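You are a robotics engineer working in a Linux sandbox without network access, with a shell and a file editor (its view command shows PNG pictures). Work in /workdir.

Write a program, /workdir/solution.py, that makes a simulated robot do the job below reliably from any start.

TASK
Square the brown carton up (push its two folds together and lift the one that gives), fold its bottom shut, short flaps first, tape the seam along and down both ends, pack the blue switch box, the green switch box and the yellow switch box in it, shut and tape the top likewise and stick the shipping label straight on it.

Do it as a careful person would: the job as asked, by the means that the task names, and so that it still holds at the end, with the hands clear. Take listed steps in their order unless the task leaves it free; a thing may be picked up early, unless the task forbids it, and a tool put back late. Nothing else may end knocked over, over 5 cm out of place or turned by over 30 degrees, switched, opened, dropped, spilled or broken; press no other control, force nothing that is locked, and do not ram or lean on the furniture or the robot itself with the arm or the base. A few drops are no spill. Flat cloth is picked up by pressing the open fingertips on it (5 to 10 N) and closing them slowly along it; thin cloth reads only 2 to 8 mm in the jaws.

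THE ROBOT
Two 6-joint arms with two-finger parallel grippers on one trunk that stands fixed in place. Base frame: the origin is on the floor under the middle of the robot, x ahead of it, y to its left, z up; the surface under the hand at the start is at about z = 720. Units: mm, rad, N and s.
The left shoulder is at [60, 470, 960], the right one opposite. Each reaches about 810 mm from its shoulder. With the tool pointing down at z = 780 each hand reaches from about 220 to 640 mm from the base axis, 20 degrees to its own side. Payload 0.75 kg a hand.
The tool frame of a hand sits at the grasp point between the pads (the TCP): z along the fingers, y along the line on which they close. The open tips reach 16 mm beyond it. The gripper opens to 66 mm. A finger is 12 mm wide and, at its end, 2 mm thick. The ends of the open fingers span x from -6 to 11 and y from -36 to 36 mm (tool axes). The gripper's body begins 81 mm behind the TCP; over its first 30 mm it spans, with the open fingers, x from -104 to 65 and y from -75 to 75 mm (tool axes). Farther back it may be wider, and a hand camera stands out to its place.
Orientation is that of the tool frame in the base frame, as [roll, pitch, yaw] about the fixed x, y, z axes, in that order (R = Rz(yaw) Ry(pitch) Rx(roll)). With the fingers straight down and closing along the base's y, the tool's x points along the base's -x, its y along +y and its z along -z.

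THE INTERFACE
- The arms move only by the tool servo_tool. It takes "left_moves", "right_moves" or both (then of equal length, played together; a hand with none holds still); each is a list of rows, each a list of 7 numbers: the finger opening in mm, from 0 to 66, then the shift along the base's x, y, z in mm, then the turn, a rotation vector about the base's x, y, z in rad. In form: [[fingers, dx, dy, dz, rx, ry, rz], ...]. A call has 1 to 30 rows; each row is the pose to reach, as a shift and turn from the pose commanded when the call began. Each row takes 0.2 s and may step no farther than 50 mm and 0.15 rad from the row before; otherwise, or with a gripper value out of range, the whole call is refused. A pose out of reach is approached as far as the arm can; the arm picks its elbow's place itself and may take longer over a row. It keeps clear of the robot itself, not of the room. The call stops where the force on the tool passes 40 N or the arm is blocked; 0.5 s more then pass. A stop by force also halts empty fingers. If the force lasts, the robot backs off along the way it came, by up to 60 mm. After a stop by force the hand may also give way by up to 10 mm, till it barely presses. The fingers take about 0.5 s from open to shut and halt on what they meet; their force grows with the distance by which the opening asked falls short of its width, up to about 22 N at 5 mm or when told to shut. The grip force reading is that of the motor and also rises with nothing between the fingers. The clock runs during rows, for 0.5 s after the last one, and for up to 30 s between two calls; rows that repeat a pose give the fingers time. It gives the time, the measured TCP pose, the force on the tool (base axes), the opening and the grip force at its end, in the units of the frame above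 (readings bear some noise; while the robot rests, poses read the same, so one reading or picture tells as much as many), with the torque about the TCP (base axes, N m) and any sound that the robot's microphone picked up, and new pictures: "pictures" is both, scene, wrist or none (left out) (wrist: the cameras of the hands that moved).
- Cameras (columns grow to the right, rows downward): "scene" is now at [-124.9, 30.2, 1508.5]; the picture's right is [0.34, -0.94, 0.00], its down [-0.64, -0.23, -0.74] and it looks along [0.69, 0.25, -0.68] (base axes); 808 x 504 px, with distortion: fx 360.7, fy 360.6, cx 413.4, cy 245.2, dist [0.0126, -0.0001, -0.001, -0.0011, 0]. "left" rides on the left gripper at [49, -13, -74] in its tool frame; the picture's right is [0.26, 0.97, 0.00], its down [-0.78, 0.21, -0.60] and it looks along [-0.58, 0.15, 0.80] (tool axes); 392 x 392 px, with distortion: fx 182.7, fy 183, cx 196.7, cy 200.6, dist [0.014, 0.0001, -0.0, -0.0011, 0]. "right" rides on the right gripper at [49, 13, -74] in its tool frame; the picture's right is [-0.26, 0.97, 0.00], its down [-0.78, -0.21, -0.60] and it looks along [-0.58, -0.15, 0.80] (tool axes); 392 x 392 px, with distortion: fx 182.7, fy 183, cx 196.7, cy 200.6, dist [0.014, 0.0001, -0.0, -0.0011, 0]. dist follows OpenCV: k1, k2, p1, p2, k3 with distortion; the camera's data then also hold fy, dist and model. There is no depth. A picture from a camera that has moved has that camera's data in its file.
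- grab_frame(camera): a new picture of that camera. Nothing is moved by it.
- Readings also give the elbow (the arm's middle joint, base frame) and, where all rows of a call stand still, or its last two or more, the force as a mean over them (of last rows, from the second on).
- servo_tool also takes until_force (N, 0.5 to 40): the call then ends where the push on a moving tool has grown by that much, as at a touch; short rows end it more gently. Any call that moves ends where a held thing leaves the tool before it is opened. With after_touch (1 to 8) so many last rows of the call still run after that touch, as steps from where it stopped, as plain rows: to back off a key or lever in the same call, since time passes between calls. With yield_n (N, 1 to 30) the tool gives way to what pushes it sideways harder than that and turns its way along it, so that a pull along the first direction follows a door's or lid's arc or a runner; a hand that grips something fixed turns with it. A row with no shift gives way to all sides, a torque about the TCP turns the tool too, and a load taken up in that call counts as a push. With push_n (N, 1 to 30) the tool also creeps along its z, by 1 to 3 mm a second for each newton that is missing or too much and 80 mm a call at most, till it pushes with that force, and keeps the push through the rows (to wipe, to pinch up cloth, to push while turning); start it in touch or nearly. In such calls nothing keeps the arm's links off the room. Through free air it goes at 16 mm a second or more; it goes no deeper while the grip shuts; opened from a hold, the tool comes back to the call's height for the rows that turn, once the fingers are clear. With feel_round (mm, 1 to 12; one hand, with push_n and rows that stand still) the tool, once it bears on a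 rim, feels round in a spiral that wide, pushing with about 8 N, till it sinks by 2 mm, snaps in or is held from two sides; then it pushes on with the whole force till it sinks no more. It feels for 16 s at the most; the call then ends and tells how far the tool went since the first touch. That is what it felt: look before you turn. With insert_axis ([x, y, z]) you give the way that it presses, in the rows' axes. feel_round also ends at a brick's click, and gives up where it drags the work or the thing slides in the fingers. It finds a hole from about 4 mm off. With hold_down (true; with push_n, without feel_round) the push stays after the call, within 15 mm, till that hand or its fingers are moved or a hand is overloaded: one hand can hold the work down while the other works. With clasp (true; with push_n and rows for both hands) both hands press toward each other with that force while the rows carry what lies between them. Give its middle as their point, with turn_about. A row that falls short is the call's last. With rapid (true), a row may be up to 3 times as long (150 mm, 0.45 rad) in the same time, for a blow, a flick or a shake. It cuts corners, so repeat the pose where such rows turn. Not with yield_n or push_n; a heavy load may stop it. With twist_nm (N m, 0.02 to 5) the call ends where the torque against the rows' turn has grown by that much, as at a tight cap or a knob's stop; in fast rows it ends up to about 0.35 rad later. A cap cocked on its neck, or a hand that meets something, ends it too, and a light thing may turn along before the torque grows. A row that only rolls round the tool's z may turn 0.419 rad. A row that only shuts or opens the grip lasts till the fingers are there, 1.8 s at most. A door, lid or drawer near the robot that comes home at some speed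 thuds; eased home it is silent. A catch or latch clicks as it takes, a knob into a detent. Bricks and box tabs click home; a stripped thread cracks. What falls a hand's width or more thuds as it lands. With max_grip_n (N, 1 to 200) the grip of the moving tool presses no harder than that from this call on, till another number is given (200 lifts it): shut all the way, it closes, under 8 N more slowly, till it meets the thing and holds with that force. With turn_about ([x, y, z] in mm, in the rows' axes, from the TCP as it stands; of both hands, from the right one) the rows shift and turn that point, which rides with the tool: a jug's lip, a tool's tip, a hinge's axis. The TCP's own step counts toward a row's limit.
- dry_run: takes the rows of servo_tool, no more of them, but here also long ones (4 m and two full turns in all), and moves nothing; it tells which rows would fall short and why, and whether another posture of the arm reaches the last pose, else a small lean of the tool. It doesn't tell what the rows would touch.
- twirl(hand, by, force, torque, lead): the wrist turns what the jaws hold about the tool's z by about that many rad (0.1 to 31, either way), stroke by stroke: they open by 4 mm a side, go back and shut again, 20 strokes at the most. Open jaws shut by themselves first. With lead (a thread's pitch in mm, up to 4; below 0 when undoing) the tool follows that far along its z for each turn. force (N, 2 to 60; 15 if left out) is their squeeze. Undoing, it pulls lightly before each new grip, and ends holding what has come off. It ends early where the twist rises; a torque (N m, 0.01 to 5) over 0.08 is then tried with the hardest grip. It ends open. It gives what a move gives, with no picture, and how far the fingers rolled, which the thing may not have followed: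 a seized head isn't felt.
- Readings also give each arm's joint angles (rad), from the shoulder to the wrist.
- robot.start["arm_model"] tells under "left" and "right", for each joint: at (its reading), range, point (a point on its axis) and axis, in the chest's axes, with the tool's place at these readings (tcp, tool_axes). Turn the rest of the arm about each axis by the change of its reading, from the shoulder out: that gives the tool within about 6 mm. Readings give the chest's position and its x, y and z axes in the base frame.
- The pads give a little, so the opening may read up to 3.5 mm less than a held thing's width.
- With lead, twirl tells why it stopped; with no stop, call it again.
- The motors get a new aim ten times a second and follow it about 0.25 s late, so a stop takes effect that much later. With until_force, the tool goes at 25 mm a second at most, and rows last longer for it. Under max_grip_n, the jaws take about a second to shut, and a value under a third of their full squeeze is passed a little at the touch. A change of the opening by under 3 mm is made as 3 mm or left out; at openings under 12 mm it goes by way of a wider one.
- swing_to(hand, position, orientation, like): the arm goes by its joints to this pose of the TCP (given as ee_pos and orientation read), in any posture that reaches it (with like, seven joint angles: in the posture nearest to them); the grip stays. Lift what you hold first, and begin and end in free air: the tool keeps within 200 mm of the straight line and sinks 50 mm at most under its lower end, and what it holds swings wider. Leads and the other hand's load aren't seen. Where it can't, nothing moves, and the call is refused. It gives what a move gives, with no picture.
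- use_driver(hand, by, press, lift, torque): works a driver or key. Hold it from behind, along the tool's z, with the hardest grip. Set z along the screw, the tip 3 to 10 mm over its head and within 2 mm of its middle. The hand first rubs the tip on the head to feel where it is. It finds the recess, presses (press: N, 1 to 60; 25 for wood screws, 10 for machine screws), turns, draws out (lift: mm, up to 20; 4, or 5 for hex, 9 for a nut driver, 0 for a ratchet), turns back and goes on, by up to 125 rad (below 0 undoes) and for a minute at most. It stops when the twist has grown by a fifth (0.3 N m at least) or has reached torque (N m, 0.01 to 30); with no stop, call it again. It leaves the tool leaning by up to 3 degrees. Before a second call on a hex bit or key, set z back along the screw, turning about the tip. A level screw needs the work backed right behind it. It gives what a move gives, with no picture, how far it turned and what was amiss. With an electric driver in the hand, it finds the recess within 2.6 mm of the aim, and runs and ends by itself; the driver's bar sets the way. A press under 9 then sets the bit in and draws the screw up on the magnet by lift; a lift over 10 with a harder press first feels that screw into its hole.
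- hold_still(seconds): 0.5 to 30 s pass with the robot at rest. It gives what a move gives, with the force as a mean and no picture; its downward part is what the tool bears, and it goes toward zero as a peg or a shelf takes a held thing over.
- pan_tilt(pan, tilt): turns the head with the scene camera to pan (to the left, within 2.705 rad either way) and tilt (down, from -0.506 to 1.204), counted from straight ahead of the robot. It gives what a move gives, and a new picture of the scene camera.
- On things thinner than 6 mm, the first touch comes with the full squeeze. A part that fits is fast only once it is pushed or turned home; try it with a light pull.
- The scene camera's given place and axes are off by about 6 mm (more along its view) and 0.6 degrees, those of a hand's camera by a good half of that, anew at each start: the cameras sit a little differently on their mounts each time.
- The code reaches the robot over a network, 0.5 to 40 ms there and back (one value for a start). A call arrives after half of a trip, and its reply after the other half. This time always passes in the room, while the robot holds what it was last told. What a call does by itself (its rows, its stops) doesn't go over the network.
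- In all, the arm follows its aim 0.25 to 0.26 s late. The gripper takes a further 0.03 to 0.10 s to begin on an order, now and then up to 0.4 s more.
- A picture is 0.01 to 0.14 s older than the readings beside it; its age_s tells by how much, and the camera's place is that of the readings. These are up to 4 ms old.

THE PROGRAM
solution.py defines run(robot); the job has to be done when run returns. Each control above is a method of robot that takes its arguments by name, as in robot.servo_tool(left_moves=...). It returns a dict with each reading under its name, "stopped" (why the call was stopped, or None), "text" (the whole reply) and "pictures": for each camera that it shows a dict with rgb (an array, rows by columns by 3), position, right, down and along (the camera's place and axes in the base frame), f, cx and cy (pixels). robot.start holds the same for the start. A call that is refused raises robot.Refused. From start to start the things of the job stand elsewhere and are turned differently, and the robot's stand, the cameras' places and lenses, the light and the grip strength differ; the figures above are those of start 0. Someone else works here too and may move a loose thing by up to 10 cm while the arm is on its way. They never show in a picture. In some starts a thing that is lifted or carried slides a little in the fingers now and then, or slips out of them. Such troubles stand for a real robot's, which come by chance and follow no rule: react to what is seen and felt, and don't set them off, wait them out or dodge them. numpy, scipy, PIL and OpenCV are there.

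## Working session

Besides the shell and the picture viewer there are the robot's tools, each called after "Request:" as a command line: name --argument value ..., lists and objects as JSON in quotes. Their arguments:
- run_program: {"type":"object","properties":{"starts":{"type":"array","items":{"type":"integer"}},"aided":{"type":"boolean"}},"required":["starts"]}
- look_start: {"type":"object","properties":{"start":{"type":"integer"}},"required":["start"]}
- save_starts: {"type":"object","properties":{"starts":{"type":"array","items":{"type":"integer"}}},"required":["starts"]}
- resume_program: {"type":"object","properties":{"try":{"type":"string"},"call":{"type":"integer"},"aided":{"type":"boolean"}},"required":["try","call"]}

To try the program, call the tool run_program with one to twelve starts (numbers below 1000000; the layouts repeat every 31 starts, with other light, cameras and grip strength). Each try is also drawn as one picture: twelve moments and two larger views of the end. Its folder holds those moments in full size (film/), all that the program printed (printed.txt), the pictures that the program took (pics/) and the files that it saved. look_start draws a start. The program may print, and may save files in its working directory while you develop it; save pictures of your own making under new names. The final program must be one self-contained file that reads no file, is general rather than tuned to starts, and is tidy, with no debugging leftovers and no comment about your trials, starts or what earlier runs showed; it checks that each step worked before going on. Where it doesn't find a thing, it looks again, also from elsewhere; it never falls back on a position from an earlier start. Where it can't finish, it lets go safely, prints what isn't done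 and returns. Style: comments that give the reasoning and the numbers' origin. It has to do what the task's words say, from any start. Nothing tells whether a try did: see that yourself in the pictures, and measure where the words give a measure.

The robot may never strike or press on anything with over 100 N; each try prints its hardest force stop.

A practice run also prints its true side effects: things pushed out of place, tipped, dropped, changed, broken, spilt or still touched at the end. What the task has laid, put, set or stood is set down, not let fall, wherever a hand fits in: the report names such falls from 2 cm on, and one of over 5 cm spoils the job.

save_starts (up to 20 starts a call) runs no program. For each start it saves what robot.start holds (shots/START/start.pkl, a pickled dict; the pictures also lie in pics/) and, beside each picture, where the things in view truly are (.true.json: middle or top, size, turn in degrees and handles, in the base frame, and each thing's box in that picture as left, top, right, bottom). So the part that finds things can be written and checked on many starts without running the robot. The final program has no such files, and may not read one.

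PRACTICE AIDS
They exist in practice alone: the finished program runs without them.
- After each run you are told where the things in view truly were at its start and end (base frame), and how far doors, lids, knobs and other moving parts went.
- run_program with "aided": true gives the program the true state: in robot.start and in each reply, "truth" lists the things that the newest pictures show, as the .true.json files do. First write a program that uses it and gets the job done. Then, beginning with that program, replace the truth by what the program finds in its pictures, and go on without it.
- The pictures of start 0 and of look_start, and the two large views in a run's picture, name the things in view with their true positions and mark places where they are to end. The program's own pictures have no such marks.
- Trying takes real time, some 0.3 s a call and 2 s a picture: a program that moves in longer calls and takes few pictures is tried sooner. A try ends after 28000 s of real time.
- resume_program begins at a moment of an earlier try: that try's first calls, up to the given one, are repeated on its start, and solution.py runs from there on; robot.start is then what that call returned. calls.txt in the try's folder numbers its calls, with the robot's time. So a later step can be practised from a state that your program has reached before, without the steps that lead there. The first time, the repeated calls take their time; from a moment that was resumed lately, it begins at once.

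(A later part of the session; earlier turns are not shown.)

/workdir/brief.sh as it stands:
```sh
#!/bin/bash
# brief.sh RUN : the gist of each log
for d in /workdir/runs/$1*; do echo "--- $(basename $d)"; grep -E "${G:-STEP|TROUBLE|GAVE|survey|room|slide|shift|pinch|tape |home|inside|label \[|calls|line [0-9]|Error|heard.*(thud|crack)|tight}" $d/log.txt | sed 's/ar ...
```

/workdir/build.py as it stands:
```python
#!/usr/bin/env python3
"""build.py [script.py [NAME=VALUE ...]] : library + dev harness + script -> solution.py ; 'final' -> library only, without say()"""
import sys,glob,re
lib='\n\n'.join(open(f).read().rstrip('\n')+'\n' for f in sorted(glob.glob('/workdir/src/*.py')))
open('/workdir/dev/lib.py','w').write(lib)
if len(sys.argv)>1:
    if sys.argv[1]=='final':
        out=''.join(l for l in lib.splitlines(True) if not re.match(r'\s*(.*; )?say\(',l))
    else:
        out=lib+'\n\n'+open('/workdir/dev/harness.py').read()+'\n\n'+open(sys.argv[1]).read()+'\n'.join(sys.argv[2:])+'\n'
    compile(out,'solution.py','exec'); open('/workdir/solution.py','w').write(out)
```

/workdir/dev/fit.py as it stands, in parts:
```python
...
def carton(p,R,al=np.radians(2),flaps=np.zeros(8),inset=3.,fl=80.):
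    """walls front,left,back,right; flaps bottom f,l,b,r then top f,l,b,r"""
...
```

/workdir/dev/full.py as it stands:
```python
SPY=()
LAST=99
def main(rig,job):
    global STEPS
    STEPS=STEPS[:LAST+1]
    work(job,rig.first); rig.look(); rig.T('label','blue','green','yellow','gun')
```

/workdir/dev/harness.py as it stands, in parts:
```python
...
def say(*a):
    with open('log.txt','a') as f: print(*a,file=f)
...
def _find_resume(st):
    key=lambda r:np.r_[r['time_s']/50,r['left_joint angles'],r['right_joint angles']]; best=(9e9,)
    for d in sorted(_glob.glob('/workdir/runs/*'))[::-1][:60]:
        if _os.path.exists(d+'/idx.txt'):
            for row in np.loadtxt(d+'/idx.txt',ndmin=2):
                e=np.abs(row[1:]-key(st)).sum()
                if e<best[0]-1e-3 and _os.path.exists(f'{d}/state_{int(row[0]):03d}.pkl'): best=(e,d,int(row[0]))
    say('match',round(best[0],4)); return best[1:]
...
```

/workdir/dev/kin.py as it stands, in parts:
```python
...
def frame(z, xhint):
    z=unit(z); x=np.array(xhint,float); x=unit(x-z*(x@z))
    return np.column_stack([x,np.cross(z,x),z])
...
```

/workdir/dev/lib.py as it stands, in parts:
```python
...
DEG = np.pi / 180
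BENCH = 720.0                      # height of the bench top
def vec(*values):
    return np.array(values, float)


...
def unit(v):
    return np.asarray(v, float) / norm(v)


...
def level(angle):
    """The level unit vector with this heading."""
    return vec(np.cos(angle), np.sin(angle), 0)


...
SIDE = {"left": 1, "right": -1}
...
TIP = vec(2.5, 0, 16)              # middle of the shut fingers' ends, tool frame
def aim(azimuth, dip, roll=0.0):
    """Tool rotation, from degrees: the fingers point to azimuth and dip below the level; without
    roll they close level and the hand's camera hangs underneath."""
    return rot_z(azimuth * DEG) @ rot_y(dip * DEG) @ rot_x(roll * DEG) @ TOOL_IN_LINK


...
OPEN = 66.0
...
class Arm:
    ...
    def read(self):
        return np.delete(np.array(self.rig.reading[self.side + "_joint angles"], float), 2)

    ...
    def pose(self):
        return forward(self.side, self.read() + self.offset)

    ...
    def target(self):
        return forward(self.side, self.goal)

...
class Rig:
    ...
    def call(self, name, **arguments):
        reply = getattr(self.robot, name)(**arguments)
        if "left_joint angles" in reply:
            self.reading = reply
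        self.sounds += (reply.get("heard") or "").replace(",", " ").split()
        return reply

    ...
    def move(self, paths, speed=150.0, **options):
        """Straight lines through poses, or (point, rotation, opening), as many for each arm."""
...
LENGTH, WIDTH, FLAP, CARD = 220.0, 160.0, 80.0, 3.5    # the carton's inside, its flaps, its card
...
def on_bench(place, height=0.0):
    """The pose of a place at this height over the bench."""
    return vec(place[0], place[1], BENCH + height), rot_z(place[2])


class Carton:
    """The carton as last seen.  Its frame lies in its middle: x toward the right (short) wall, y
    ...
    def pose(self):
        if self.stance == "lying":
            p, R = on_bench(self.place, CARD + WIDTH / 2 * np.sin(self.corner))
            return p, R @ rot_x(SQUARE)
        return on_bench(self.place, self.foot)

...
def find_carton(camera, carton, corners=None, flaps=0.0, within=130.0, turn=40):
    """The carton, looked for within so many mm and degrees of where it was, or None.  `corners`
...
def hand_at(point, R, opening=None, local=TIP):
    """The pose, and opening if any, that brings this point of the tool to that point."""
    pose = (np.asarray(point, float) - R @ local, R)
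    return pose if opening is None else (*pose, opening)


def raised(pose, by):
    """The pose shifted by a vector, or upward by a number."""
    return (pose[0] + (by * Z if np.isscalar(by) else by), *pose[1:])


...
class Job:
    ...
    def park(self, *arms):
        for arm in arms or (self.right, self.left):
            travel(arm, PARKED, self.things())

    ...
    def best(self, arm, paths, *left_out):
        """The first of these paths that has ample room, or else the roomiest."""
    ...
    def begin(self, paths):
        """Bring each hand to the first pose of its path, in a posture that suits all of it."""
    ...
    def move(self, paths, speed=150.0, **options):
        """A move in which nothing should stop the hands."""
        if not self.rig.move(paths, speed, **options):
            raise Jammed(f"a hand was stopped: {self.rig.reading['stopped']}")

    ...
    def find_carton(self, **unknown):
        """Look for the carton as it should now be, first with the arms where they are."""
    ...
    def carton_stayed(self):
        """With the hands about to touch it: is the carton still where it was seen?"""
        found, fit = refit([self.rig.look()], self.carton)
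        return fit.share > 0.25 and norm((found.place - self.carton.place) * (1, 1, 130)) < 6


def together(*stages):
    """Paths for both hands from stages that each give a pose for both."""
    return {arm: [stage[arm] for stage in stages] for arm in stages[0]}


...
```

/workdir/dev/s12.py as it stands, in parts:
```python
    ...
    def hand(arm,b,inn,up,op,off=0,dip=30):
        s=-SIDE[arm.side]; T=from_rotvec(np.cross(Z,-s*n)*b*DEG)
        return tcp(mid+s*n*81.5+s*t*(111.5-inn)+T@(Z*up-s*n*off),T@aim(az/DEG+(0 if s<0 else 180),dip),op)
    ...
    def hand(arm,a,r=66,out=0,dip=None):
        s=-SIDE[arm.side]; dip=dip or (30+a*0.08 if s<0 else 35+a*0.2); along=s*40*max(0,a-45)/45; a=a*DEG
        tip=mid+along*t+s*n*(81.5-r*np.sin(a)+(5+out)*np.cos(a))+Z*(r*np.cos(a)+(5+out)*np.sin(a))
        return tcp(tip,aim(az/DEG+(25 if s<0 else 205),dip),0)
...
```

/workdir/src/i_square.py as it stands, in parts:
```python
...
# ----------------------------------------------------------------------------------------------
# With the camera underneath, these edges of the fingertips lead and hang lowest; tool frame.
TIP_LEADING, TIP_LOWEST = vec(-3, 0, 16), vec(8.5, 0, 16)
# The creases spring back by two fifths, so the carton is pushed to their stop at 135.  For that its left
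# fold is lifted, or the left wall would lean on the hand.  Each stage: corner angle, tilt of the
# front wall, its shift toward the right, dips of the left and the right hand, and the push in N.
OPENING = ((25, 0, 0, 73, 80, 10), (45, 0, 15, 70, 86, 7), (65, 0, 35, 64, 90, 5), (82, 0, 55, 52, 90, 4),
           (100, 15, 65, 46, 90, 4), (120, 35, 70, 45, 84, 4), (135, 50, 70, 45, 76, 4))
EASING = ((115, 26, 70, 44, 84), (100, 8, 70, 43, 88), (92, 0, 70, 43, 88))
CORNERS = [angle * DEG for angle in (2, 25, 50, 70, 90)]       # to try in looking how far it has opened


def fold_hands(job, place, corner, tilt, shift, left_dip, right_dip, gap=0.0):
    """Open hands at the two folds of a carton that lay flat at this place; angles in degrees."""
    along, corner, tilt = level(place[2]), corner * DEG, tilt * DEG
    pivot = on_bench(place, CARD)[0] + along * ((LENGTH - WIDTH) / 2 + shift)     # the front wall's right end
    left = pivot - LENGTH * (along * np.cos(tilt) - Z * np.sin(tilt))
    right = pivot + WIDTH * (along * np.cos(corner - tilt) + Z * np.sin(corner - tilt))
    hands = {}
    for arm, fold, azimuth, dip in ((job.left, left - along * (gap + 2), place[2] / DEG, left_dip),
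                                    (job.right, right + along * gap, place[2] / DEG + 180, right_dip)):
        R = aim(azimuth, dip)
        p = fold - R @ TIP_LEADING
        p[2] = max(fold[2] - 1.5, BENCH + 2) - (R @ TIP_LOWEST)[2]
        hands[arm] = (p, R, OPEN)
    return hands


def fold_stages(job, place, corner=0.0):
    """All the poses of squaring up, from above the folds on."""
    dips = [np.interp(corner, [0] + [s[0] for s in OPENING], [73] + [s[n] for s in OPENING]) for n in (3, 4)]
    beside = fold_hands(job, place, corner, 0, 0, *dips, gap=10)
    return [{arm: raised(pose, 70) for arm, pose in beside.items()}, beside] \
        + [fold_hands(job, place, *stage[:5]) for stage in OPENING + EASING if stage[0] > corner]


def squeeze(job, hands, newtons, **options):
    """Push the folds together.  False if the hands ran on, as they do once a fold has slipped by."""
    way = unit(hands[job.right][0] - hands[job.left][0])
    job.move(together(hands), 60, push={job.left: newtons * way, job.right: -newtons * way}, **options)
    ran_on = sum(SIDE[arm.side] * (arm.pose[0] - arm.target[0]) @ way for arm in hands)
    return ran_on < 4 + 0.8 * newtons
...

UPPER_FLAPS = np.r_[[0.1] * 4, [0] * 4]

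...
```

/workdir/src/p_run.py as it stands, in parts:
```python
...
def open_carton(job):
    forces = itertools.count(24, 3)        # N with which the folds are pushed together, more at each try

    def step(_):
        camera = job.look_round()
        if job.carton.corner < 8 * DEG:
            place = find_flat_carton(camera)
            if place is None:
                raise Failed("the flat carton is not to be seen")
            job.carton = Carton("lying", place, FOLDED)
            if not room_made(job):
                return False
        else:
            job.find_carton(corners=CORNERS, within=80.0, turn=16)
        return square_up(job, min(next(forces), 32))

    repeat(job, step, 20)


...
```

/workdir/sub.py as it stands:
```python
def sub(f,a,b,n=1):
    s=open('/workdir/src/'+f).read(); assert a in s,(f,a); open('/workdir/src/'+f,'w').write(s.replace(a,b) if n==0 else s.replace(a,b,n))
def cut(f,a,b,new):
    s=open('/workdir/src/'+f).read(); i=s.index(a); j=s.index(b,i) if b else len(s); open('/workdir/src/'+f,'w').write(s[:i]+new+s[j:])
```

```bash
cd /workdir; python3 - <<'E'
from sub import *
cut('i_square.py','# With the camera underneath','UPPER_FLAPS =','''# With the camera underneath, these edges of the fingertips lead and hang lowest; tool frame.
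TIP_LEADING, TIP_LOWEST = vec(-3, 0, 16), vec(8.5, 0, 16)
# The push has a lever of only 3 mm on the flat carton, and loses it unless the leading edges bite
# each fold between its two layers.  The left hand's does so when it rests on the bench.  The right
# hand's has 2 mm to spare either way, and tries these heights over the layers' parting in turn.
BITES = (-0.8, -2.0, 0.4, -0.8, -3.0, 1.4)
# The creases spring back by two fifths, so the carton is pushed to their stop at 135.  For that its left
# fold is lifted, or the left wall would lean on the hand.  Each stage: corner angle, tilt of the
# front wall, its shift toward the right, dips of the left and the right hand, and the push in N.
FLAT, AJAR = (2, 0, 0, 73, 73), (10, 0, 0, 73, 73)
PARTING = ((*FLAT, 10), (*AJAR, 10), (*AJAR, 16), (*AJAR, 22))
OPENING = ((25, 0, 0, 73, 78, 11), (45, 0, 0, 70, 86, 7), (65, 0, 25, 64, 90, 5), (82, 0, 55, 52, 90, 4),
           (100, 15, 65, 46, 90, 4), (120, 35, 70, 45, 84, 4), (135, 50, 70, 45, 76, 4))
EASING = ((115, 26, 70, 44, 84, 2), (100, 8, 70, 43, 88, 2), (92, 0, 70, 43, 88, 2))
CORNERS = [angle * DEG for angle in (2, 25, 50, 70, 90)]       # to try in looking how far it has opened


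def fold_hands(job, place, corner, tilt, shift, left_dip, right_dip, gap=0.0, bite=0.0):
    """Open hands at the two folds of a carton that lay flat at this place; angles in degrees."""
    along = level(place[2])
    pivot = on_bench(place, CARD)[0] + along * ((LENGTH - WIDTH) / 2 + shift)     # the front wall's right end
    left = pivot - LENGTH * (along * np.cos(tilt * DEG) - Z * np.sin(tilt * DEG))
    right = pivot + WIDTH * (along * np.cos((corner - tilt) * DEG) + Z * np.sin((corner - tilt) * DEG))
    p, R = hand_at(left - along * (gap + 2), aim(place[2] / DEG, left_dip), local=TIP_LEADING)
    p[2] = left[2] - (1.5 if corner > 50 or gap else 3) - (R @ TIP_LOWEST)[2]
    return {job.left: (p, R, OPEN),
            job.right: hand_at(right + along * gap + bite * Z, aim(place[2] / DEG + 180, right_dip), OPEN, TIP_LEADING)}


def stage_at(corner):
    """The stage, without its push, at which the hands meet a carton that is open so far."""
    return (corner, 0, 0, *(np.interp(corner, [0] + [s[0] for s in OPENING], [73] + [s[n] for s in OPENING]) for n in (3, 4)))


def fold_stages(job, place, corner=FLAT[0]):
    """All the poses of squaring up, from above the folds on."""
    beside = fold_hands(job, place, *stage_at(corner), gap=10)
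    return [{arm: raised(pose, 70) for arm, pose in beside.items()}, beside] \\
        + [fold_hands(job, place, *stage[:5]) for stage in OPENING + EASING if stage[0] > corner]


def square_up(job, bite):
    """True if the carton now stands open.  An earlier try may have left it part of the way."""
    left, right, corner = job.left, job.right, max(job.carton.corner / DEG, FLAT[0])
    along = level(job.carton.place[2])
    place = job.carton.place + WIDTH / 2 * (1 - np.cos(corner * DEG)) * along
    job.begin(together(*fold_stages(job, place, corner)))
    if not job.carton_stayed():
        return False
    left.point = right.point = TIP_LEADING
    for gap, speed in ((10, 80), (4, 30)):
        job.move(together(fold_hands(job, place, *stage_at(corner), gap, bite)), speed)
    bite -= right.pose[0][2] - right.target[0][2]

    def squeeze(*stage):
        """False if the hands ran on, as they do once a fold has slipped by, or fell short."""
        hands, newtons = fold_hands(job, place, *stage[:5], bite=bite), stage[5]
        way = unit(hands[right][0] - hands[left][0])
        job.move(together(hands), 60, rest=int(stage[0] < 30), push={left: newtons * way - 2.5 * Z * (stage[0] < 50), right: -newtons * way})
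        ran_on = sum(SIDE[arm.side] * (arm.pose[0] - arm.target[0]) @ way for arm in hands)
        say('   squeeze',stage,round(ran_on,1),*[round((a.pose[0]+a.pose[1]@TIP_LEADING)[2]-BENCH,1) for a in hands])
        return -12 < ran_on < 5 + 0.7 * newtons

    squeeze(*stage_at(corner), 3)
    # The right fold is the one that gives: lifted a little, the folded walls part under the push.
    held = all(squeeze(*stage) for stage in PARTING * bool(corner < 8) + tuple(s for s in OPENING if s[0] > corner))
    if held:
        job.rig.call("hold_still", seconds=15)     # card creeps while it is held
        for stage in EASING:
            squeeze(*stage)
        job.carton = Carton("lying", place + along * (EASING[-1][2] - WIDTH / 2 * (1 - np.cos(80 * DEG))), 80 * DEG)
    elif sum(SIDE[arm.side] * (arm.pose[0] - arm.target[0]) @ along for arm in (left, right)) < 0:
        squeeze(*stage_at(corner), 5)              # it has not parted, and is laid down again
    job.move({left: [raised(left.target, by) for by in (5 * Z - 10 * along, 70 * Z - 25 * along)],
              right: [raised(right.target, by) for by in (4 * Z + (50 if held else 10) * along, 60 * Z + 80 * along)]}, 80)
    left.point = right.point = TIP
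    job.park()
    job.find_carton(corners=CORNERS, within=80.0, turn=16)
    return job.carton.corner > 60 * DEG


''')
sub('p_run.py','''    forces = itertools.count(24, 3)        # N with which the folds are pushed together, more at each try
''','''    bites = itertools.cycle(BITES)
''')
sub('p_run.py','square_up(job, min(next(forces), 32))','square_up(job, next(bites))')
E
python3 build.py dev/full.py LAST=2
```

```text
(no output)
```

Request:
resume_program --try "078_start9" --call 69 --aided true

```text
start 9: the program ran to its end; ended at 302 s after 71 calls; force stops 0; side effects: none; picture: runs/080_start9/film.png
truly, at the start (base frame, mm): brown carton middle [378.0, -150.0, 722.0], turned -90.0 degrees; blue switch box middle [373.0, 15.0, 743.0], turned 2.0 degrees; brown carton inside top [333.0, -150.0, 803.0], turned -90.0 degrees; green switch box middle [379.0, 101.0, 743.0], turned -1.0 degrees; yellow switch box middle [373.0, 187.0, 743.0], turned 1.0 degrees; shipping label middle [533.0, 100.0, 795.0], turned -90.0 degrees; brown carton back top flap middle [469.0, -310.0, 731.0], turned to 0.0 degrees (shut 90.0, open 0.0); brown carton back wall middle [378.0, -310.0, 731.0], turned to 178.0 degrees (shut 90.0, open 0.0); brown carton front top flap middle [469.0, -150.0, 722.0], turned to 0.0 degrees (shut 90.0, open 0.0); brown carton left top flap middle [465.0, -120.0, 728.0], turned to 0.0 degrees (shut 90.0, open 0.0); brown carton left wall middle [378.0, -120.0, 728.0], turned to 2.0 degrees (shut 90.0, open 0.0); brown carton back bottom flap middle [287.0, -310.0, 731.0], turned to 0.0 degrees (shut 90.0, open 0.0); brown carton front bottom flap middle [287.0, -150.0, 722.0], turned to 0.0 degrees (shut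 90.0, open 0.0); brown carton left bottom flap middle [291.0, -120.0, 728.0], turned to 0.0 degrees (shut 90.0, open 0.0); label feeder middle [559.0, 100.0, 757.0], turned -90.0 degrees; red tape gun middle [412.0, -538.0, 749.0], turned 6.0 degrees
truly, at the end (base frame, mm): brown carton middle [329.0, -230.0, 851.0], turned -69.0 degrees; blue switch box middle [636.0, -203.0, 743.0], turned 54.0 degrees; brown carton inside top [406.0, -201.0, 896.0], turned -69.0 degrees; green switch box middle [379.0, 101.0, 743.0], turned -1.0 degrees; yellow switch box middle [373.0, 187.0, 743.0], turned 1.0 degrees; shipping label middle [533.0, 100.0, 795.0], turned -90.0 degrees; brown carton right bottom flap middle [445.0, -307.0, 939.0], turned to 0.0 degrees (shut 90.0, open 0.0); brown carton front bottom flap middle [330.0, -230.0, 943.0], turned to 0.3 degrees (shut 90.0, open 0.0); red tape gun middle [412.0, -538.0, 749.0], turned 6.0 degrees; brown carton right wall middle [446.0, -307.0, 851.0], turned to 89.3 degrees (shut 90.0, open 0.0); brown carton right top flap middle [445.0, -307.0, 764.0], turned to -0.0 degrees (shut 90.0, open 0.0); brown carton back bottom flap middle [487.0, -173.0, 943.0], turned to -5.7 degrees (shut 90.0, open 0.0)
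truly, parts that move: brown carton back top flap turns from 90 (shut) to 0 (open) degrees: 0 at the start, 0 to 4.2 on the way, 1.4 at the end; brown carton back wall turns from 90 (shut) to 0 (open) degrees: 178 at the start, 45 to 178 on the way, 90.7 at the end; brown carton front top flap turns from 90 (shut) to 0 (open) degrees: 0 at the start, 0 to 0.1 on the way, 0.1 at the end; brown carton left top flap turns from 90 (shut) to 0 (open) degrees: 0 at the start, 0 to 0 on the way, 0 at the end; brown carton left wall turns from 90 (shut) to 0 (open) degrees: 2 at the start, 2 to 135 on the way, 89.3 at the end; brown carton back bottom flap turns from 90 (shut) to 0 (open) degrees: 0 at the start, -22.8 to 0.4 on the way, -5.7 at the end; brown carton front bottom flap turns from 90 (shut) to 0 (open) degrees: 0 at the start, 0 to 0.4 on the way, 0.3 at the end; brown carton left bottom flap turns from 90 (shut) to 0 (open) degrees: 0 at the start, 0 to 0.3 on the way, 0.2 at the end
```

Request:
resume_program --try "078_start22" --call 44 --aided true

```text
start 22: the program ran to its end; ended at 376 s after 155 calls; force stops 0; side effects: none; picture: runs/081_start22/film.png
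truly, at the start (base frame, mm): brown carton middle [483.0, 10.0, 722.0], turned -99.0 degrees; blue switch box middle [287.0, 55.0, 743.0], turned -92.0 degrees; brown carton inside top [439.0, 17.0, 803.0], turned -99.0 degrees; green switch box middle [397.0, 218.0, 743.0], turned -6.0 degrees; yellow switch box middle [416.0, 320.0, 743.0], turned 11.0 degrees; shipping label middle [562.0, 293.0, 795.0], turned -105.0 degrees; brown carton left bottom flap middle [402.0, 53.0, 728.0], turned to 0.0 degrees (shut 90.0, open 0.0); brown carton front bottom flap middle [393.0, 24.0, 722.0], turned to 0.0 degrees (shut 90.0, open 0.0); label feeder middle [587.0, 287.0, 757.0], turned -105.0 degrees; brown carton back bottom flap middle [369.0, -134.0, 731.0], turned to 0.0 degrees (shut 90.0, open 0.0); brown carton left wall middle [488.0, 40.0, 728.0], turned to 2.0 degrees (shut 90.0, open 0.0); brown carton back wall middle [459.0, -148.0, 731.0], turned to 178.0 degrees (shut 90.0, open 0.0); brown carton left top flap middle [574.0, 27.0, 728.0], turned to 0.0 degrees (shut 90.0, open 0.0); brown carton front top flap middle [574.0, -4.0, 722.0], turned to 0.0 degrees (shut 90.0, open 0.0); brown carton back top flap middle [549.0, -162.0, 731.0], turned to 0.0 degrees (shut 90.0, open 0.0)
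truly, at the end (base frame, mm): brown carton middle [470.0, -91.0, 808.0], turned -103.0 degrees; blue switch box middle [287.0, 55.0, 743.0], turned -92.0 degrees; green switch box middle [397.0, 218.0, 743.0], turned -6.0 degrees; yellow switch box middle [416.0, 320.0, 743.0], turned 11.0 degrees; shipping label middle [562.0, 293.0, 795.0], turned -105.0 degrees; red tape gun middle [446.0, -428.0, 749.0], turned 19.0 degrees; brown carton back bottom flap middle [344.0, -230.0, 810.0], turned to 0.0 degrees (shut 90.0, open 0.0); brown carton back wall middle [433.0, -250.0, 810.0], turned to 129.1 degrees (shut 90.0, open 0.0)
truly, parts that move: brown carton left bottom flap turns from 90 (shut) to 0 (open) degrees: 0 at the start, 0 to 0.1 on the way, 0.1 at the end; brown carton front bottom flap turns from 90 (shut) to 0 (open) degrees: 0 at the start, 0 to 0.1 on the way, 0 at the end; brown carton back bottom flap turns from 90 (shut) to 0 (open) degrees: 0 at the start, 0 to 0 on the way, 0 at the end; brown carton left wall turns from 90 (shut) to 0 (open) degrees: 2 at the start, 2 to 124.2 on the way, 50.9 at the end; brown carton back wall turns from 90 (shut) to 0 (open) degrees: 178 at the start, 55.8 to 178 on the way, 129.1 at the end; brown carton left top flap turns from 90 (shut) to 0 (open) degrees: 0 at the start, 0 to 0.1 on the way, 0.1 at the end; brown carton front top flap turns from 90 (shut) to 0 (open) degrees: 0 at the start, 0 to 0.2 on the way, 0 at the end; brown carton back top flap turns from 90 (shut) to 0 (open) degrees: 0 at the start, 0 to 0.1 on the way, 0.1 at the end
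Stopped, because the carton is not to be seen as it should be.  Not done: squaring the carton up, standing it bottom up.
```

```bash
cd /workdir; for r in 080 081; do grep -v "^#.*\(squeeze\|begin\|slide\)" runs/$r*/log.txt | cut -c1-130 | head -48; done
```

```text
match 0.0
resumed /workdir/runs/078_start9 69
== STEP 1 squaring the carton up call 69
   T#72 2 b ? ? 0 ? t ? ? ? ? @ 366 -216 726 y-91 t0 
   room 0.2 [ 367.9 -214.1  -90.2] []
   T#77 2 b 0 0 0 ? t 0 0 0 ? @ 366 -216 726 y-91 t0 
#78 step.square_up L 369 -7 723 e 0 -0 -1 a0 F -2 3 2 w66 | R 367 -420 725 e -0 -0 -1 a0 F -2 -0 1 w66 |  
#79 step.square_up L 369 -12 723 e 1 0 -1 a0 F -3 4 1 w66 | R 366 -414 724 e -1 -1 -2 a0 F -1 -0 1 w66 |  
   squeeze (2.0, 0, 0, np.float64(73.0), np.float64(73.4), 3) 0.2 3.3 10.3
   squeeze (2, 0, 0, 73, 73, 10) 1.8 4.0 10.7
   squeeze (10, 0, 0, 73, 73, 10) 25.6 4.4 31.4
#83 step.square_up L 369 7 794 e 0 -1 2 a0 F 3 -5 -2 w66 | R 368 -488 810 e 1 -1 -1 a0 F 0 0 -2 w66 |  
   T#86 2 b ? ? 0 ? t ? ? ? ? @ 358 -232 726 y-87 t0 
     found lying [ 361.1 -229.6  -86.2] corner 2 flaps [0. 0. 0. 0.] share 0.79
   T#87 2 b ? ? 0 ? t ? ? ? ? @ 358 -232 726 y-87 t0 
   room 1.3 [ 361.6 -229.8  -86.1] [array([ 360., -208.,  -85.])]
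   slide 2 of 2 (array([353., -65., 746.]), 80) (array([ 376., -363.,  751.]), 80)
   T#92 2 b 0 0 0 ? t 0 0 0 ? @ 358 -232 726 y-87 t0 
   T#100 2 b ? ? 0 ? t ? ? ? ? @ 361 -216 726 y-84 t0 
   room 0.2 [ 363.6 -213.3  -83.8] []
   T#105 2 b 0 0 0 ? t 0 0 0 ? @ 361 -216 726 y-84 t0 
#106 step.square_up L 342 -8 728 e 0 -1 4 a0 F -1 1 1 w66 | R 386 -417 724 e 1 0 -1 a0 F -2 1 1 w66 |  
#107 step.square_up L 342 -12 726 e -0 1 3 a0 F -2 4 1 w66 | R 385 -412 723 e 0 -0 -2 a0 F 2 0 -0 w66 |  
   squeeze (2.0, 0, 0, np.float64(73.0), np.float64(73.4), 3) 0.7 4.5 8.6
   squeeze (2, 0, 0, 73, 73, 10) 1.2 3.9 9.0
   squeeze (10, 0, 0, 73, 73, 10) -0.2 4.4 29.6
   squeeze (10, 0, 0, 73, 73, 16) 2.0 6.0 30.5
   squeeze (10, 0, 0, 73, 73, 22) 2.1 6.2 32.1
   squeeze (25, 0, 0, 73, 78, 11) 2.0 6.3 72.3
   squeeze (45, 0, 0, 70, 86, 7) 1.2 4.2 119.1
   squeeze (65, 0, 25, 64, 90, 5) 3.1 11.6 150.3
   squeeze (82, 0, 55, 52, 90, 4) 3.4 13.2 163.0
   squeeze (100, 15, 65, 46, 90, 4) 4.2 68.7 163.6
   squeeze (120, 35, 70, 45, 84, 4) 5.5 137.3 163.4
   squeeze (135, 50, 70, 45, 76, 4) -3.0 174.1 164.0
   squeeze (115, 26, 70, 44, 84, 2) 1.4 107.0 164.4
   squeeze (100, 8, 70, 43, 88, 2) 6.5 44.9 164.1
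   squeeze (92, 0, 70, 43, 88, 2) 6.1 14.6 164.0
#124 step.square_up L 347 -64 798 e -1 -0 1 a0 F 4 -4 -4 w66 | R 383 -391 945 e 0 2 2 a0 F -0 -0 -2 w66 |  
   T#127 92 b ? ? 0 0 t ? ? 0 -0 @ 360 -208 804 y-85 t0 
     found lying [ 362.9 -205.   -84.5] corner 93 flaps [0. 0. 0. 0.] share 0.91
== STEP 2 standing it bottom up call 127
   T#128 92 b ? ? 0 0 t ? ? 0 -0 @ 360 -208 804 y-85 t0 
     found lying [ 361.9 -205.3  -84.3] corner 93 flaps [ 1.  1. -4.  2.] share 0.92
   T#131 92 b 0 0 0 0 t ? 0 0 -0 @ 360 -208 804 y-85 t0 
#132 step.stand_up R 272 -216 890 e 0 -2 -0 a0 F -1 -2 1 w66 |  
#133 step.stand_up R 275 -215 914 e 3 -1 2 a1 F 1 -0 -2 w4 |  
   pinch 4.0
match 0.024
resumed /workdir/runs/078_start22 42
== STEP 0 finding the things call 42
   mount [ 2.9 -2.  -3.5] 0.5
   mount [-5.  -0.   8.2] 0.7
   survey 0.64 [-1.2  0.1 -0.1  2.   0.4  2.3] [ 1.3  0.2 -0.4 -2.1 -1.7  0.9]
   T#84 b ? ? ? ? t ? ? ? ? @ ?  
   T#85 b ? ? ? ? t ? ? ? ? @ ?  
== STEP 1 squaring the carton up call 85
   T#86 b ? ? ? ? t ? ? ? ? @ ?  
   room 1.1 [475.2 -66.7 -98.5] []
   T#89 2 b 0 0 0 -0 t 0 0 0 ? @ ?  
#90 step.square_up L 504 137 725 e -2 -1 1 a0 F -4 3 2 w66 | R 443 -269 727 e -2 1 0 a1 F -3 -1 1 w66 |  
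#91 step.square_up L 504 133 725 e -0 0 1 a0 F -4 2 1 w66 | R 443 -266 726 e -3 -2 -1 a0 F -2 -1 2 w66 |  
   squeeze (2.0, 0, 0, np.float64(73.0), np.float64(73.4), 3) 3.9 4.0 9.7
   squeeze (2, 0, 0, 73, 73, 10) 3.9 3.7 10.1
   squeeze (10, 0, 0, 73, 73, 10) 3.4 3.3 29.7
   squeeze (10, 0, 0, 73, 73, 16) 4.9 4.3 31.2
   squeeze (10, 0, 0, 73, 73, 22) 4.6 4.4 32.6
   squeeze (25, 0, 0, 73, 78, 11) 1.3 3.3 71.3
   squeeze (45, 0, 0, 70, 86, 7) 2.0 4.6 116.1
   squeeze (65, 0, 25, 64, 90, 5) 3.5 10.8 148.7
   squeeze (82, 0, 55, 52, 90, 4) -0.5 12.6 161.2
   squeeze (100, 15, 65, 46, 90, 4) 1.2 67.8 162.7
   squeeze (120, 35, 70, 45, 84, 4) 9.1 135.3 164.2
#103 step.square_up L 490 43 922 e -2 0 -1 a0 F 1 0 -2 w66 | R 446 -264 944 e 0 0 1 a0 F 4 2 -0 w66 |  
   T#106 b ? ? ? ? t ? ? ? ? @ ? y-101 t0 
     found lying [ 476.2  -74.3 -101. ] corner 48 flaps [0. 0. 0. 0.] share 0.98
   T#107 b ? ? ? ? t ? ? ? ? @ ? y-101 t0 
   T#108 b ? ? ? ? t ? ? ? ? @ ? y-101 t0 
     found lying [ 476.2  -74.3 -101. ] corner 48 flaps [0. 0. 0. 0.] share 0.98
   T#111 47 b 0 0 0 0 t 0 0 0 ? @ 472 -76 782 y-101 t0 
#112 step.square_up L 510 102 725 e -0 -1 1 a0 F -3 4 1 w66 | R 443 -249 840 e 1 2 1 a0 F 0 0 2 w66 |  
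#113 step.square_up L 508 96 725 e -1 -1 1 a0 F -5 3 2 w66 | R 443 -245 840 e 0 -1 0 a0 F -4 -3 -0 w66 |  
   squeeze (np.float64(47.80963257100923), 0, 0, np.float64(69.15711022869723), np.float64(86.56192651420184), 3) 0.2 4.5 120.8
   squeeze (65, 0, 25, 64, 90, 5) -1.2 11.4 146.3
   squeeze (82, 0, 55, 52, 90, 4) -1.8 10.5 162.1
   squeeze (100, 15, 65, 46, 90, 4) 2.7 67.8 163.0
   squeeze (120, 35, 70, 45, 84, 4) 9.9 134.1 163.5
#119 step.square_up L 491 10 922 e -1 1 -0 a0 F 1 0 -2 w66 | R 432 -295 941 e -1 1 1 a0 F 4 2 0 w66 |  
   T#122 51 b ? ? 0 ? t ? ? ? ? @ 452 -170 809 y-103 t51 
     found None
   T#123 51 b ? ? 0 ? t ? ? ? ? @ 452 -170 809 y-103 t51 
     found None
   T#124 51 b ? ? 0 ? t ? ? ? ? @ 452 -170 809 y-103 t51 
     found None
   TROUBLE the carton is not to be seen as it should be
   T#125 51 b ? ? 0 ? t ? ? ? ? @ 452 -170 809 y-103 t51 
```

```bash
cd /workdir; tail -14 runs/080*/log.txt | cut -c1-130; python3 - <<'E'
from sub import *
sub('i_square.py','''    for gap, speed in ((10, 80), (4, 30)):
        job.move(together(fold_hands(job, place, *stage_at(corner), gap, bite)), speed)
    bite -= right.pose[0][2] - right.target[0][2]
''','''    for gap, speed in ((10, 80), (3, 30)):
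        job.move(together(fold_hands(job, place, *stage_at(corner), gap, bite)), speed)
''')
sub('i_square.py','''        """False if the hands ran on, as they do once a fold has slipped by, or fell short."""''','''        """False if the hands ran on, as they do once a fold has slipped by, or fell short.  From
        half open on the push is too light to tell."""''')
sub('i_square.py','return -12 < ran_on < 5 + 0.7 * newtons','return -12 < ran_on < 5 + 0.7 * newtons or stage[0] > 50')
sub('i_square.py',"say('   squeeze',stage,","say('   squeeze',round(stage[0]),stage[5],")
s=open('dev/harness.py').read()
s=s.replace("if e<best[0]-1e-3 and","if (e<best[0]-1e-3 or e<best[0]+1e-6 and d==best[1]) and")
open('dev/harness.py','w').write(s)
E
python3 build.py dev/full.py
```

```text
#135 step.stand_up R 497 -172 957 e 0 -0 7 a1 F -5 -4 6 w3 |  
   pinch 2.7
#136 step.stand_up R 497 -171 951 e 0 1 1 a0 F -3 -1 -0 w30 |  
#137 nd_up.back_off R 496 -173 1020 e -1 -1 -0 a0 F -5 -3 -2 w30 |  
   T#139 89 b 0 ? ? 0 t ? ? ? -0 @ ? y-69 t90 
     found inverted [ 409.  -200.   -68.6] corner 89 flaps [ 0. -0. -4.  2.] share 0.93
   T#140 89 b 0 ? -6 0 t ? ? ? -0 @ ? y-69 t90 
      blue 140 [636.0, -203.0, 743.0] 54.0 0
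      green 140 [379.0, 101.0, 743.0] -1.0 0
      label feeder 137 [559.0, 100.0, 757.0] -90.0 0
      red tape gun 140 [412.0, -538.0, 749.0] 6.0 0
      shipping label 140 [533.0, 100.0, 795.0] -90.0 0
      yellow 140 [373.0, 187.0, 743.0] 1.0 0
calls 140 sim 299 real 272 cpu 37
```

Request:
run_program --starts '[22,19]' --aided true

```text
start 22: the program ran to its end; ended at 1150 s after 592 calls; force stops 0; side effects: none; picture: runs/082_start22/film.png
truly, at the start (base frame, mm): brown carton middle [483.0, 10.0, 722.0], turned -99.0 degrees; blue switch box middle [287.0, 55.0, 743.0], turned -92.0 degrees; brown carton inside top [439.0, 17.0, 803.0], turned -99.0 degrees; green switch box middle [397.0, 218.0, 743.0], turned -6.0 degrees; yellow switch box middle [416.0, 320.0, 743.0], turned 11.0 degrees; shipping label middle [562.0, 293.0, 795.0], turned -105.0 degrees; brown carton left bottom flap middle [402.0, 53.0, 728.0], turned to 0.0 degrees (shut 90.0, open 0.0); brown carton front bottom flap middle [393.0, 24.0, 722.0], turned to 0.0 degrees (shut 90.0, open 0.0); label feeder middle [587.0, 287.0, 757.0], turned -105.0 degrees; brown carton back bottom flap middle [369.0, -134.0, 731.0], turned to 0.0 degrees (shut 90.0, open 0.0); brown carton left wall middle [488.0, 40.0, 728.0], turned to 2.0 degrees (shut 90.0, open 0.0); brown carton back wall middle [459.0, -148.0, 731.0], turned to 178.0 degrees (shut 90.0, open 0.0); brown carton left top flap middle [574.0, 27.0, 728.0], turned to 0.0 degrees (shut 90.0, open 0.0); brown carton front top flap middle [574.0, -4.0, 722.0], turned to 0.0 degrees (shut 90.0, open 0.0); brown carton back top flap middle [549.0, -162.0, 731.0], turned to 0.0 degrees (shut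 90.0, open 0.0)
truly, at the end (base frame, mm): brown carton middle [477.0, -151.0, 772.0], turned -66.0 degrees; shipping label middle [379.0, -198.0, 825.0], turned -156.0 degrees; red tape gun middle [440.0, -425.0, 749.0], turned 26.0 degrees; brown carton right wall middle [447.0, -285.0, 772.0], turned to 91.1 degrees (shut 90.0, open 0.0)
truly, parts that move: brown carton left bottom flap turns from 90 (shut) to 0 (open) degrees: 0 at the start, 0 to 100 on the way, 89.7 at the end; brown carton front bottom flap turns from 90 (shut) to 0 (open) degrees: 0 at the start, 0 to 90.3 on the way, 90 at the end; brown carton back bottom flap turns from 90 (shut) to 0 (open) degrees: 0 at the start, -23.4 to 90.3 on the way, 90 at the end; brown carton left wall turns from 90 (shut) to 0 (open) degrees: 2 at the start, 2 to 135 on the way, 91.1 at the end; brown carton back wall turns from 90 (shut) to 0 (open) degrees: 178 at the start, 45 to 178 on the way, 88.9 at the end; brown carton left top flap turns from 90 (shut) to 0 (open) degrees: 0 at the start, 0 to 102.7 on the way, 90 at the end; brown carton front top flap turns from 90 (shut) to 0 (open) degrees: 0 at the start, -23.6 to 90.3 on the way, 90.2 at the end; brown carton back top flap turns from 90 (shut) to 0 (open) degrees: 0 at the start, -0.1 to 90.3 on the way, 90.3 at the end
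The tape was heard to go on, but is not seen all along the seam.
The tape was heard to go on, but is not seen all along the seam.

start 19: the program ran to its end; ended at 507 s after 251 calls; force stops 0; side effects: none; picture: runs/082_start19/film.png
truly, at the start (base frame, mm): brown carton middle [418.0, -219.0, 722.0], turned -100.0 degrees; blue switch box middle [342.0, -35.0, 743.0], turned 3.0 degrees; brown carton inside top [374.0, -212.0, 803.0], turned -100.0 degrees; green switch box middle [335.0, 62.0, 743.0], turned -1.0 degrees; yellow switch box middle [402.0, 139.0, 743.0], turned 8.0 degrees; shipping label middle [522.0, 21.0, 795.0], turned -92.0 degrees; brown carton back top flap middle [481.0, -392.0, 731.0], turned to 0.0 degrees (shut 90.0, open 0.0); brown carton back wall middle [391.0, -377.0, 731.0], turned to 178.0 degrees (shut 90.0, open 0.0); brown carton front top flap middle [508.0, -234.0, 722.0], turned to 0.0 degrees (shut 90.0, open 0.0); brown carton back bottom flap middle [301.0, -361.0, 731.0], turned to 0.0 degrees (shut 90.0, open 0.0); brown carton left top flap middle [509.0, -204.0, 728.0], turned to 0.0 degrees (shut 90.0, open 0.0); brown carton left wall middle [423.0, -189.0, 728.0], turned to 2.0 degrees (shut 90.0, open 0.0); label feeder middle [548.0, 20.0, 757.0], turned -92.0 degrees; brown carton front bottom flap middle [328.0, -204.0, 722.0], turned to 0.0 degrees (shut 90.0, open 0.0); brown carton left bottom flap middle [337.0, -175.0, 728.0], turned to 0.0 degrees (shut 90.0, open 0.0); leaflet middle [772.0, -313.0, 853.0], turned -90.0 degrees
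truly, at the end (base frame, mm): brown carton middle [349.0, -227.0, 851.0], turned -75.0 degrees; blue switch box middle [632.0, -206.0, 743.0], turned 54.0 degrees; green switch box middle [335.0, 62.0, 743.0], turned -1.0 degrees; yellow switch box middle [402.0, 139.0, 743.0], turned 8.0 degrees; shipping label middle [522.0, 21.0, 795.0], turned -92.0 degrees; brown carton right bottom flap middle [446.0, -274.0, 900.0], turned to 87.4 degrees (shut 90.0, open 0.0); brown carton right wall middle [457.0, -313.0, 851.0], turned to 90.0 degrees (shut 90.0, open 0.0); brown carton front bottom flap middle [380.0, -218.0, 927.0], turned to 52.3 degrees (shut 90.0, open 0.0); red tape gun middle [531.0, -618.0, 749.0], turned 6.0 degrees; brown carton right top flap middle [457.0, -313.0, 764.0], turned to -0.0 degrees (shut 90.0, open 0.0); brown carton back bottom flap middle [475.0, -192.0, 927.0], turned to 52.3 degrees (shut 90.0, open 0.0)
truly, parts that move: brown carton back top flap turns from 90 (shut) to 0 (open) degrees: 0 at the start, 0 to 3.8 on the way, 1.4 at the end; brown carton back wall turns from 90 (shut) to 0 (open) degrees: 178 at the start, 45 to 178 on the way, 90 at the end; brown carton front top flap turns from 90 (shut) to 0 (open) degrees: 0 at the start, -1.1 to 4.5 on the way, 1.1 at the end; brown carton back bottom flap turns from 90 (shut) to 0 (open) degrees: 0 at the start, -21.3 to 90.3 on the way, 52.3 at the end; brown carton left top flap turns from 90 (shut) to 0 (open) degrees: 0 at the start, 0 to 0 on the way, 0 at the end; brown carton left wall turns from 90 (shut) to 0 (open) degrees: 2 at the start, 2 to 135 on the way, 90 at the end; brown carton front bottom flap turns from 90 (shut) to 0 (open) degrees: 0 at the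 start, 0 to 90.3 on the way, 52.3 at the end; brown carton left bottom flap turns from 90 (shut) to 0 (open) degrees: 0 at the start, 0 to 103.3 on the way, 87.4 at the end
Stopped, because the right hand cannot reach [ 454. -333. 1151.].  Not done: taping the bottom, turning the carton over, packing the boxes, folding the top shut, taping the top, sticking the label on.
While clearing away: the right hand cannot reach [ 454. -333. 1151.].
```

```bash
cd /workdir; W=100 C=5000 ./brief.sh 082
```

```text
--- 082_start19
S0@ 0| survey 0.58 [-1.4 -0.1 -0. 2. 1.4 -1.8] [ 2.4 0. -0.1 -4.6 -2.9 -3. ]|S1@ 44| room 4.5 [ 412.8 -294.4 -98.9] [([ 360., -244., -85.])]| shift blue [347.2 -34.9 4.8] ('right', ([ 640., -200., 55.]))| tight 56 rry_box.set_box_down r furn -15 arms 737 things 99| room 1.5 [ 412.8 -294.4 -98.9] [([ 360., -244., -85.])]| slide 3 of 4 (([ 379., -117., 747.]), 60) (([ 405., -377., 751.]), 80)|#62 slide.begin L 380 -123 802 e -2 -1 0 a0 F -1 2 0 w0 | |#64 slide.begin R 405 -377 803 e -1 -0 -1 a0 F 1 1 1 w0 | |#66 oom_made.slide L 380 -122 743 e -2 -0 -0 a1 F -3 6 1 w0 | R 405 -376 747 e -0 0 1 a0 F 1 1 2 w0 |#67 oom_made.slide L 380 -122 731 e -2 -0 -0 a0 F -6 12 17 w0 | R 402 -377 735 e -3 -0 0 a1 F -6 -2 |#68 oom_made.slide L 352 -107 732 e 2 1 1 a0 F 5 -7 4 w0 | R 395 -362 735 e 1 -1 0 a0 F 4 -2 3 w0 | |#69 oom_made.slide L 320 -95 731 e 2 1 0 a0 F 4 -6 4 w0 | R 385 -345 735 e 1 -1 0 a0 F 4 -2 3 w0 | |#70 oom_made.slide L 321 -95 732 e 2 1 1 a0 F 2 -4 3 w0 | R 385 -345 735 e 1 -1 0 a0 F 3 -0 4 w0 | |#71 oom_made.slide L 320 -95 790 e 1 1 -1 a0 F 1 -2 -3 w0 | R 384 -344 794 e -0 -0 -0 a0 F -1 -1 -2 | room 1.4 [ 384.5 -261.8 -89.7] [([ 360., -244., -85.])]| slide 2 of 2 (([384., -93., 747.]), 65) (([ 391., -396., 751.]), 80)|#78 oom_made.slide L 382 -96 741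 e -4 0 -2 a1 F -3 5 2 w0 | R 391 -396 746 e 0 -0 -0 a0 F 1 -0 1 w0 |#79 oom_made.slide L 383 -96 730 e -3 0 -1 a1 F -8 13 17 w0 | R 388 -396 734 e -3 -1 -0 a0 F -6 -1 2|#80 oom_made.slide L 350 -79 732 e 2 1 2 a0 F 4 -7 4 w0 | R 378 -378 735 e 1 -1 0 a0 F 5 -1 3 w0 | |#81 oom_made.slide L 350 -79 732 e 2 1 2 a0 F 3 -5 4 w0 | R 378 -378 735 e 1 -1 0 a0 F 3 1 2 w0 | |#82 oom_made.slide L 348 -78 789 e 1 2 -1 a0 F 0 0 -2 w0 | R 377 -377 795 e -1 -1 1 a0 F 1 -0 -2 w0 | room 0.8 [ 367. -244.3 -85.1] []| room 0.7 [ 368.5 -240.1 -84.9] []| room 0.7 [ 368.6 -236. -85. ] []|S2@ 148| pinch 4.2| pinch 2.7|S3@ 159|S4@ 191|#205 _pass.run_tape R 538 -482 943 e 1 1 1 a1 F 3 -3 -8 w22 | |#214 _pass.run_tape L 388 -149 910 e -1 -2 1 a1 F 1 -0 22 w66 | R 422 -208 1211 e -2 1 1 a1 F 0 1 -5|#218 _pass.run_tape R 532 -482 942 e 1 1 1 a1 F 3 -2 -6 w22 | | TROUBLE the right hand cannot reach [ 455. -329. 1105.]|#231 _pass.run_tape R 533 -482 943 e -0 0 2 a1 F 3 -2 -7 w22 | | TROUBLE a hand was stopped: stopped in row 6 (right hand): the arm was blocked; the commanded pose |GAVE UP the right hand cannot reach [ 454. -333. 1151.]| tight 243 ave_off.put_gun_back r furn -11 arms 399 things 99| red tape gun 251 [531.0, -618.0, 749.0] 6.0 0|calls 251 sim 507 real 896 cpu 86|

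--- 082_start22
S0@ 0| survey 0.63 [-1.2 0.1 -0.1 2. 0.4 2.3] [ 1.3 0.2 -0.4 -2.1 -1.7 1. ]|S1@ 44| room 1.3 [475.1 -66.6 -98.4] []|S2@ 70| pinch 3.6| pinch 2.4|S3@ 82|S4@ 114|#128 _pass.run_tape R 548 -482 946 e 1 -2 3 a1 F 3 -1 -7 w22 | |#137 _pass.run_tape L 442 -103 912 e 3 3 -3 a0 F 0 -0 1 w0 | |#138 _pass.run_tape L 441 -107 909 e 1 -1 -0 a1 F 2 -2 19 w0 | |#146 _pass.run_tape L 441 -106 910 e 1 -0 0 a1 F -3 2 19 w0 | R 313 66 1125 e -0 0 1 a1 F 0 1 -7 w22| tight 155 eturned.put_gun_back r furn -11 arms 854 things 99| gun home [-5.9 0.3] 1.8237196867537246| tape scene [ 0. -0. 0. 1. -3. -2. -3. -4. -2. -4. -2.]| tape left [31. 34. 33. 40.]| tape right [74. 78. 76. 80.]|#185 _pass.run_tape R 549 -478 945 e 0 1 2 a1 F 3 -0 -7 w22 | |#194 _pass.run_tape L 443 -104 911 e 2 2 -4 a0 F -2 3 1 w0 | |#195 _pass.run_tape L 443 -106 909 e 2 -0 -0 a1 F -1 2 20 w0 | |#203 _pass.run_tape L 443 -106 909 e 2 0 0 a1 F -2 2 20 w0 | R 314 66 1128 e -3 -1 4 a1 F -0 1 -6 w2| tight 211 eturned.put_gun_back r furn -11 arms 854 things 99| gun home [-2. 1.4] 1.4920787783317866| tape scene [ 2. 1. -0. -1. -3. -2. -3. -4. -3. -5. -2.]| tape left [34. 36. 35. 38.]| tape right [73. 76. 78. 80.]|S5@ 225| pinch 3.6| pinch 2.4|S6@ 259| shift blue [291.9 55.2 88.4] ('left', ([340. , 20. , 60.3]))| tight 272 rry_box.set_box_down l furn -15 arms 460 things 99| tight 291 carry_box.put_in r furn -7 arms 649 things 99|#298 k_inside.begin R 414 -204 932 e -1 0 -1 a0 F 3 2 1 w66 | | inside blue [-21. 11. 26.]|#301 ake_room.begin R 452 -216 934 e 1 0 2 a0 F 3 2 -0 w0 | |#303 next.make_room R 451 -215 793 e -0 1 -0 a0 F 1 1 2 w0 | |#304 next.make_room R 451 -215 762 e -0 1 0 a0 F 1 1 2 w0 | |#305 next.make_room R 441 -181 763 e 5 -4 2 a1 F -2 -4 4 w66 | |#306 next.make_room R 441 -185 931 e 1 0 -1 a0 F -0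 0 -2 w66 | | inside blue [-48. 12. 27.]| shift green [399.3 219.4 174.7] ('left', ([340. , 20. , 60.3]))| tight 322 rry_box.set_box_down l furn -15 arms 78 things 99| inside blue [-48. 12. 27.]| tight 343 carry_box.put_in r furn -7 arms 668 things 99|#350 k_inside.begin R 407 -172 930 e 2 1 -3 a0 F 1 1 1 w66 | | inside blue [-43. 13. 27.]| inside green [24. 11. 27.]|#353 ake_room.begin R 442 -185 931 e -1 -0 -0 a0 F 4 4 0 w0 | |#355 next.make_room R 442 -182 792 e -0 2 -2 a0 F -0 0 2 w0 | |#356 next.make_room R 445 -180 775 e 3 4 13 a2 F -10 -6 26 w0 | |#357 next.make_room R 437 -172 931 e -0 2 -1 a1 F -1 0 -2 w66 | | inside blue [-48. 12. 28.]| inside green [44. 13. 32.]|#364 ake_room.begin R 433 -157 931 e 0 1 -0 a0 F 1 1 -1 w0 | |#366 next.make_room R 431 -158 794 e -2 0 1 a0 F 1 -0 2 w0 | |#367 next.make_room R 431 -159 762 e -1 -0 0 a0 F -0 1 1 w0 | |#368 next.make_room R 431 -151 761 e 4 -6 -0 a1 F -4 -6 4 w65 | |#369 next.make_room R 438 -174 763 e -2 5 1 a1 F 2 4 -3 w66 | |#370 next.make_room R 436 -171 932 e -1 -0 1 a0 F -1 0 -2 w66 | | inside blue [-79. 16. 29.]| inside green [78. 14. 30.]| shift yellow [415.9 321.8 12.5] ('left', ([340. , 20. , 60.3]))| tight 385 rry_box.set_box_down l furn -15 arms 78 things 99| inside blue [-79. 15. 29.]| inside green [80. 13. 31.]| tight 406 carry_box.put_in r furn -7 arms 643 things 99|#413 k_inside.begin R 405 -171 933 e -0 2 -0 a0 F 2 1 1 w66 | | inside blue [-79. 16. 29.]| inside green [78. 12. 30.]| inside yellow [ 0. 8. 29.]|S7@ 414|S8@ 447|#460 _pass.run_tape R 539 -451 864 e -0 -0 -0 a1 F 2 -0 -7 w22 | |#469 _pass.run_tape L 429 -77 834 e 3 1 -3 a1 F -4 3 2 w0 | |#470 _pass.run_tape L 428 -78 830 e 2 -0 -1 a1 F 0 1 17 w0 | | tight 474 run_tape.roll r furn -16 arms 3 things 266| tight 475 run_tape.roll r furn -17 arms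 3 things 266| tight 476 run_tape.roll r furn -17 arms 2 things 267| tight 477 run_tape.roll r furn -14 arms 3 things 268| tight 478 one_pass.run_tape r furn -12 arms -1 things 260|#478 _pass.run_tape L 429 -78 830 e 3 -0 -1 a1 F 0 1 18 w0 | R 296 93 1047 e 0 0 1 a1 F -0 -0 -7 w22| tight 486 eturned.put_gun_back r furn -11 arms 854 things 99| gun home [-3.7 3.2] 2.1133377578296546| tape scene [ 8. 3. 2. 2. -0. 0. 1. 0. -0. -0. 3.]| tape left [39. 37. 38. 42.]| tape right [78. 68. 66. 61.]|#516 _pass.run_tape R 540 -451 866 e 1 -1 1 a1 F 2 -1 -8 w22 | |#525 _pass.run_tape L 428 -80 837 e 2 -2 -0 a0 F -3 3 2 w0 | |#526 _pass.run_tape L 429 -80 831 e 3 -2 -0 a1 F 1 -1 17 w0 | | tight 530 run_tape.roll r furn -16 arms 3 things 266| tight 531 run_tape.roll r furn -17 arms 3 things 266| tight 532 run_tape.roll r furn -17 arms 2 things 267| tight 533 run_tape.roll r furn -14 arms 3 things 268| tight 534 one_pass.run_tape r furn -12 arms -1 things 260|#534 _pass.run_tape L 428 -81 831 e 2 -3 -0 a1 F 1 0 18 w0 | R 295 92 1049 e -1 0 3 a1 F 1 0 -6 w22 | tight 541 eturned.put_gun_back r furn -11 arms 853 things 99| gun home [-0.9 0.5] 1.8688331160653122| tape scene [ 7. 3. 2. 2. 1. 1. -0. 0. 0. -2. 3.]| tape left [38. 36. 39. 38.]| tape right [73. 69. 65. 61.]|S9@ 555| T#560 91 b ? ? ? ? t ? 90 90 90 @ 402 -183 772 y-66 t90 | label [562.0, 293.0, 795.0] y-105.0 t0| label [ 376.1 -195.9 -65.8] [ 380. -
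```

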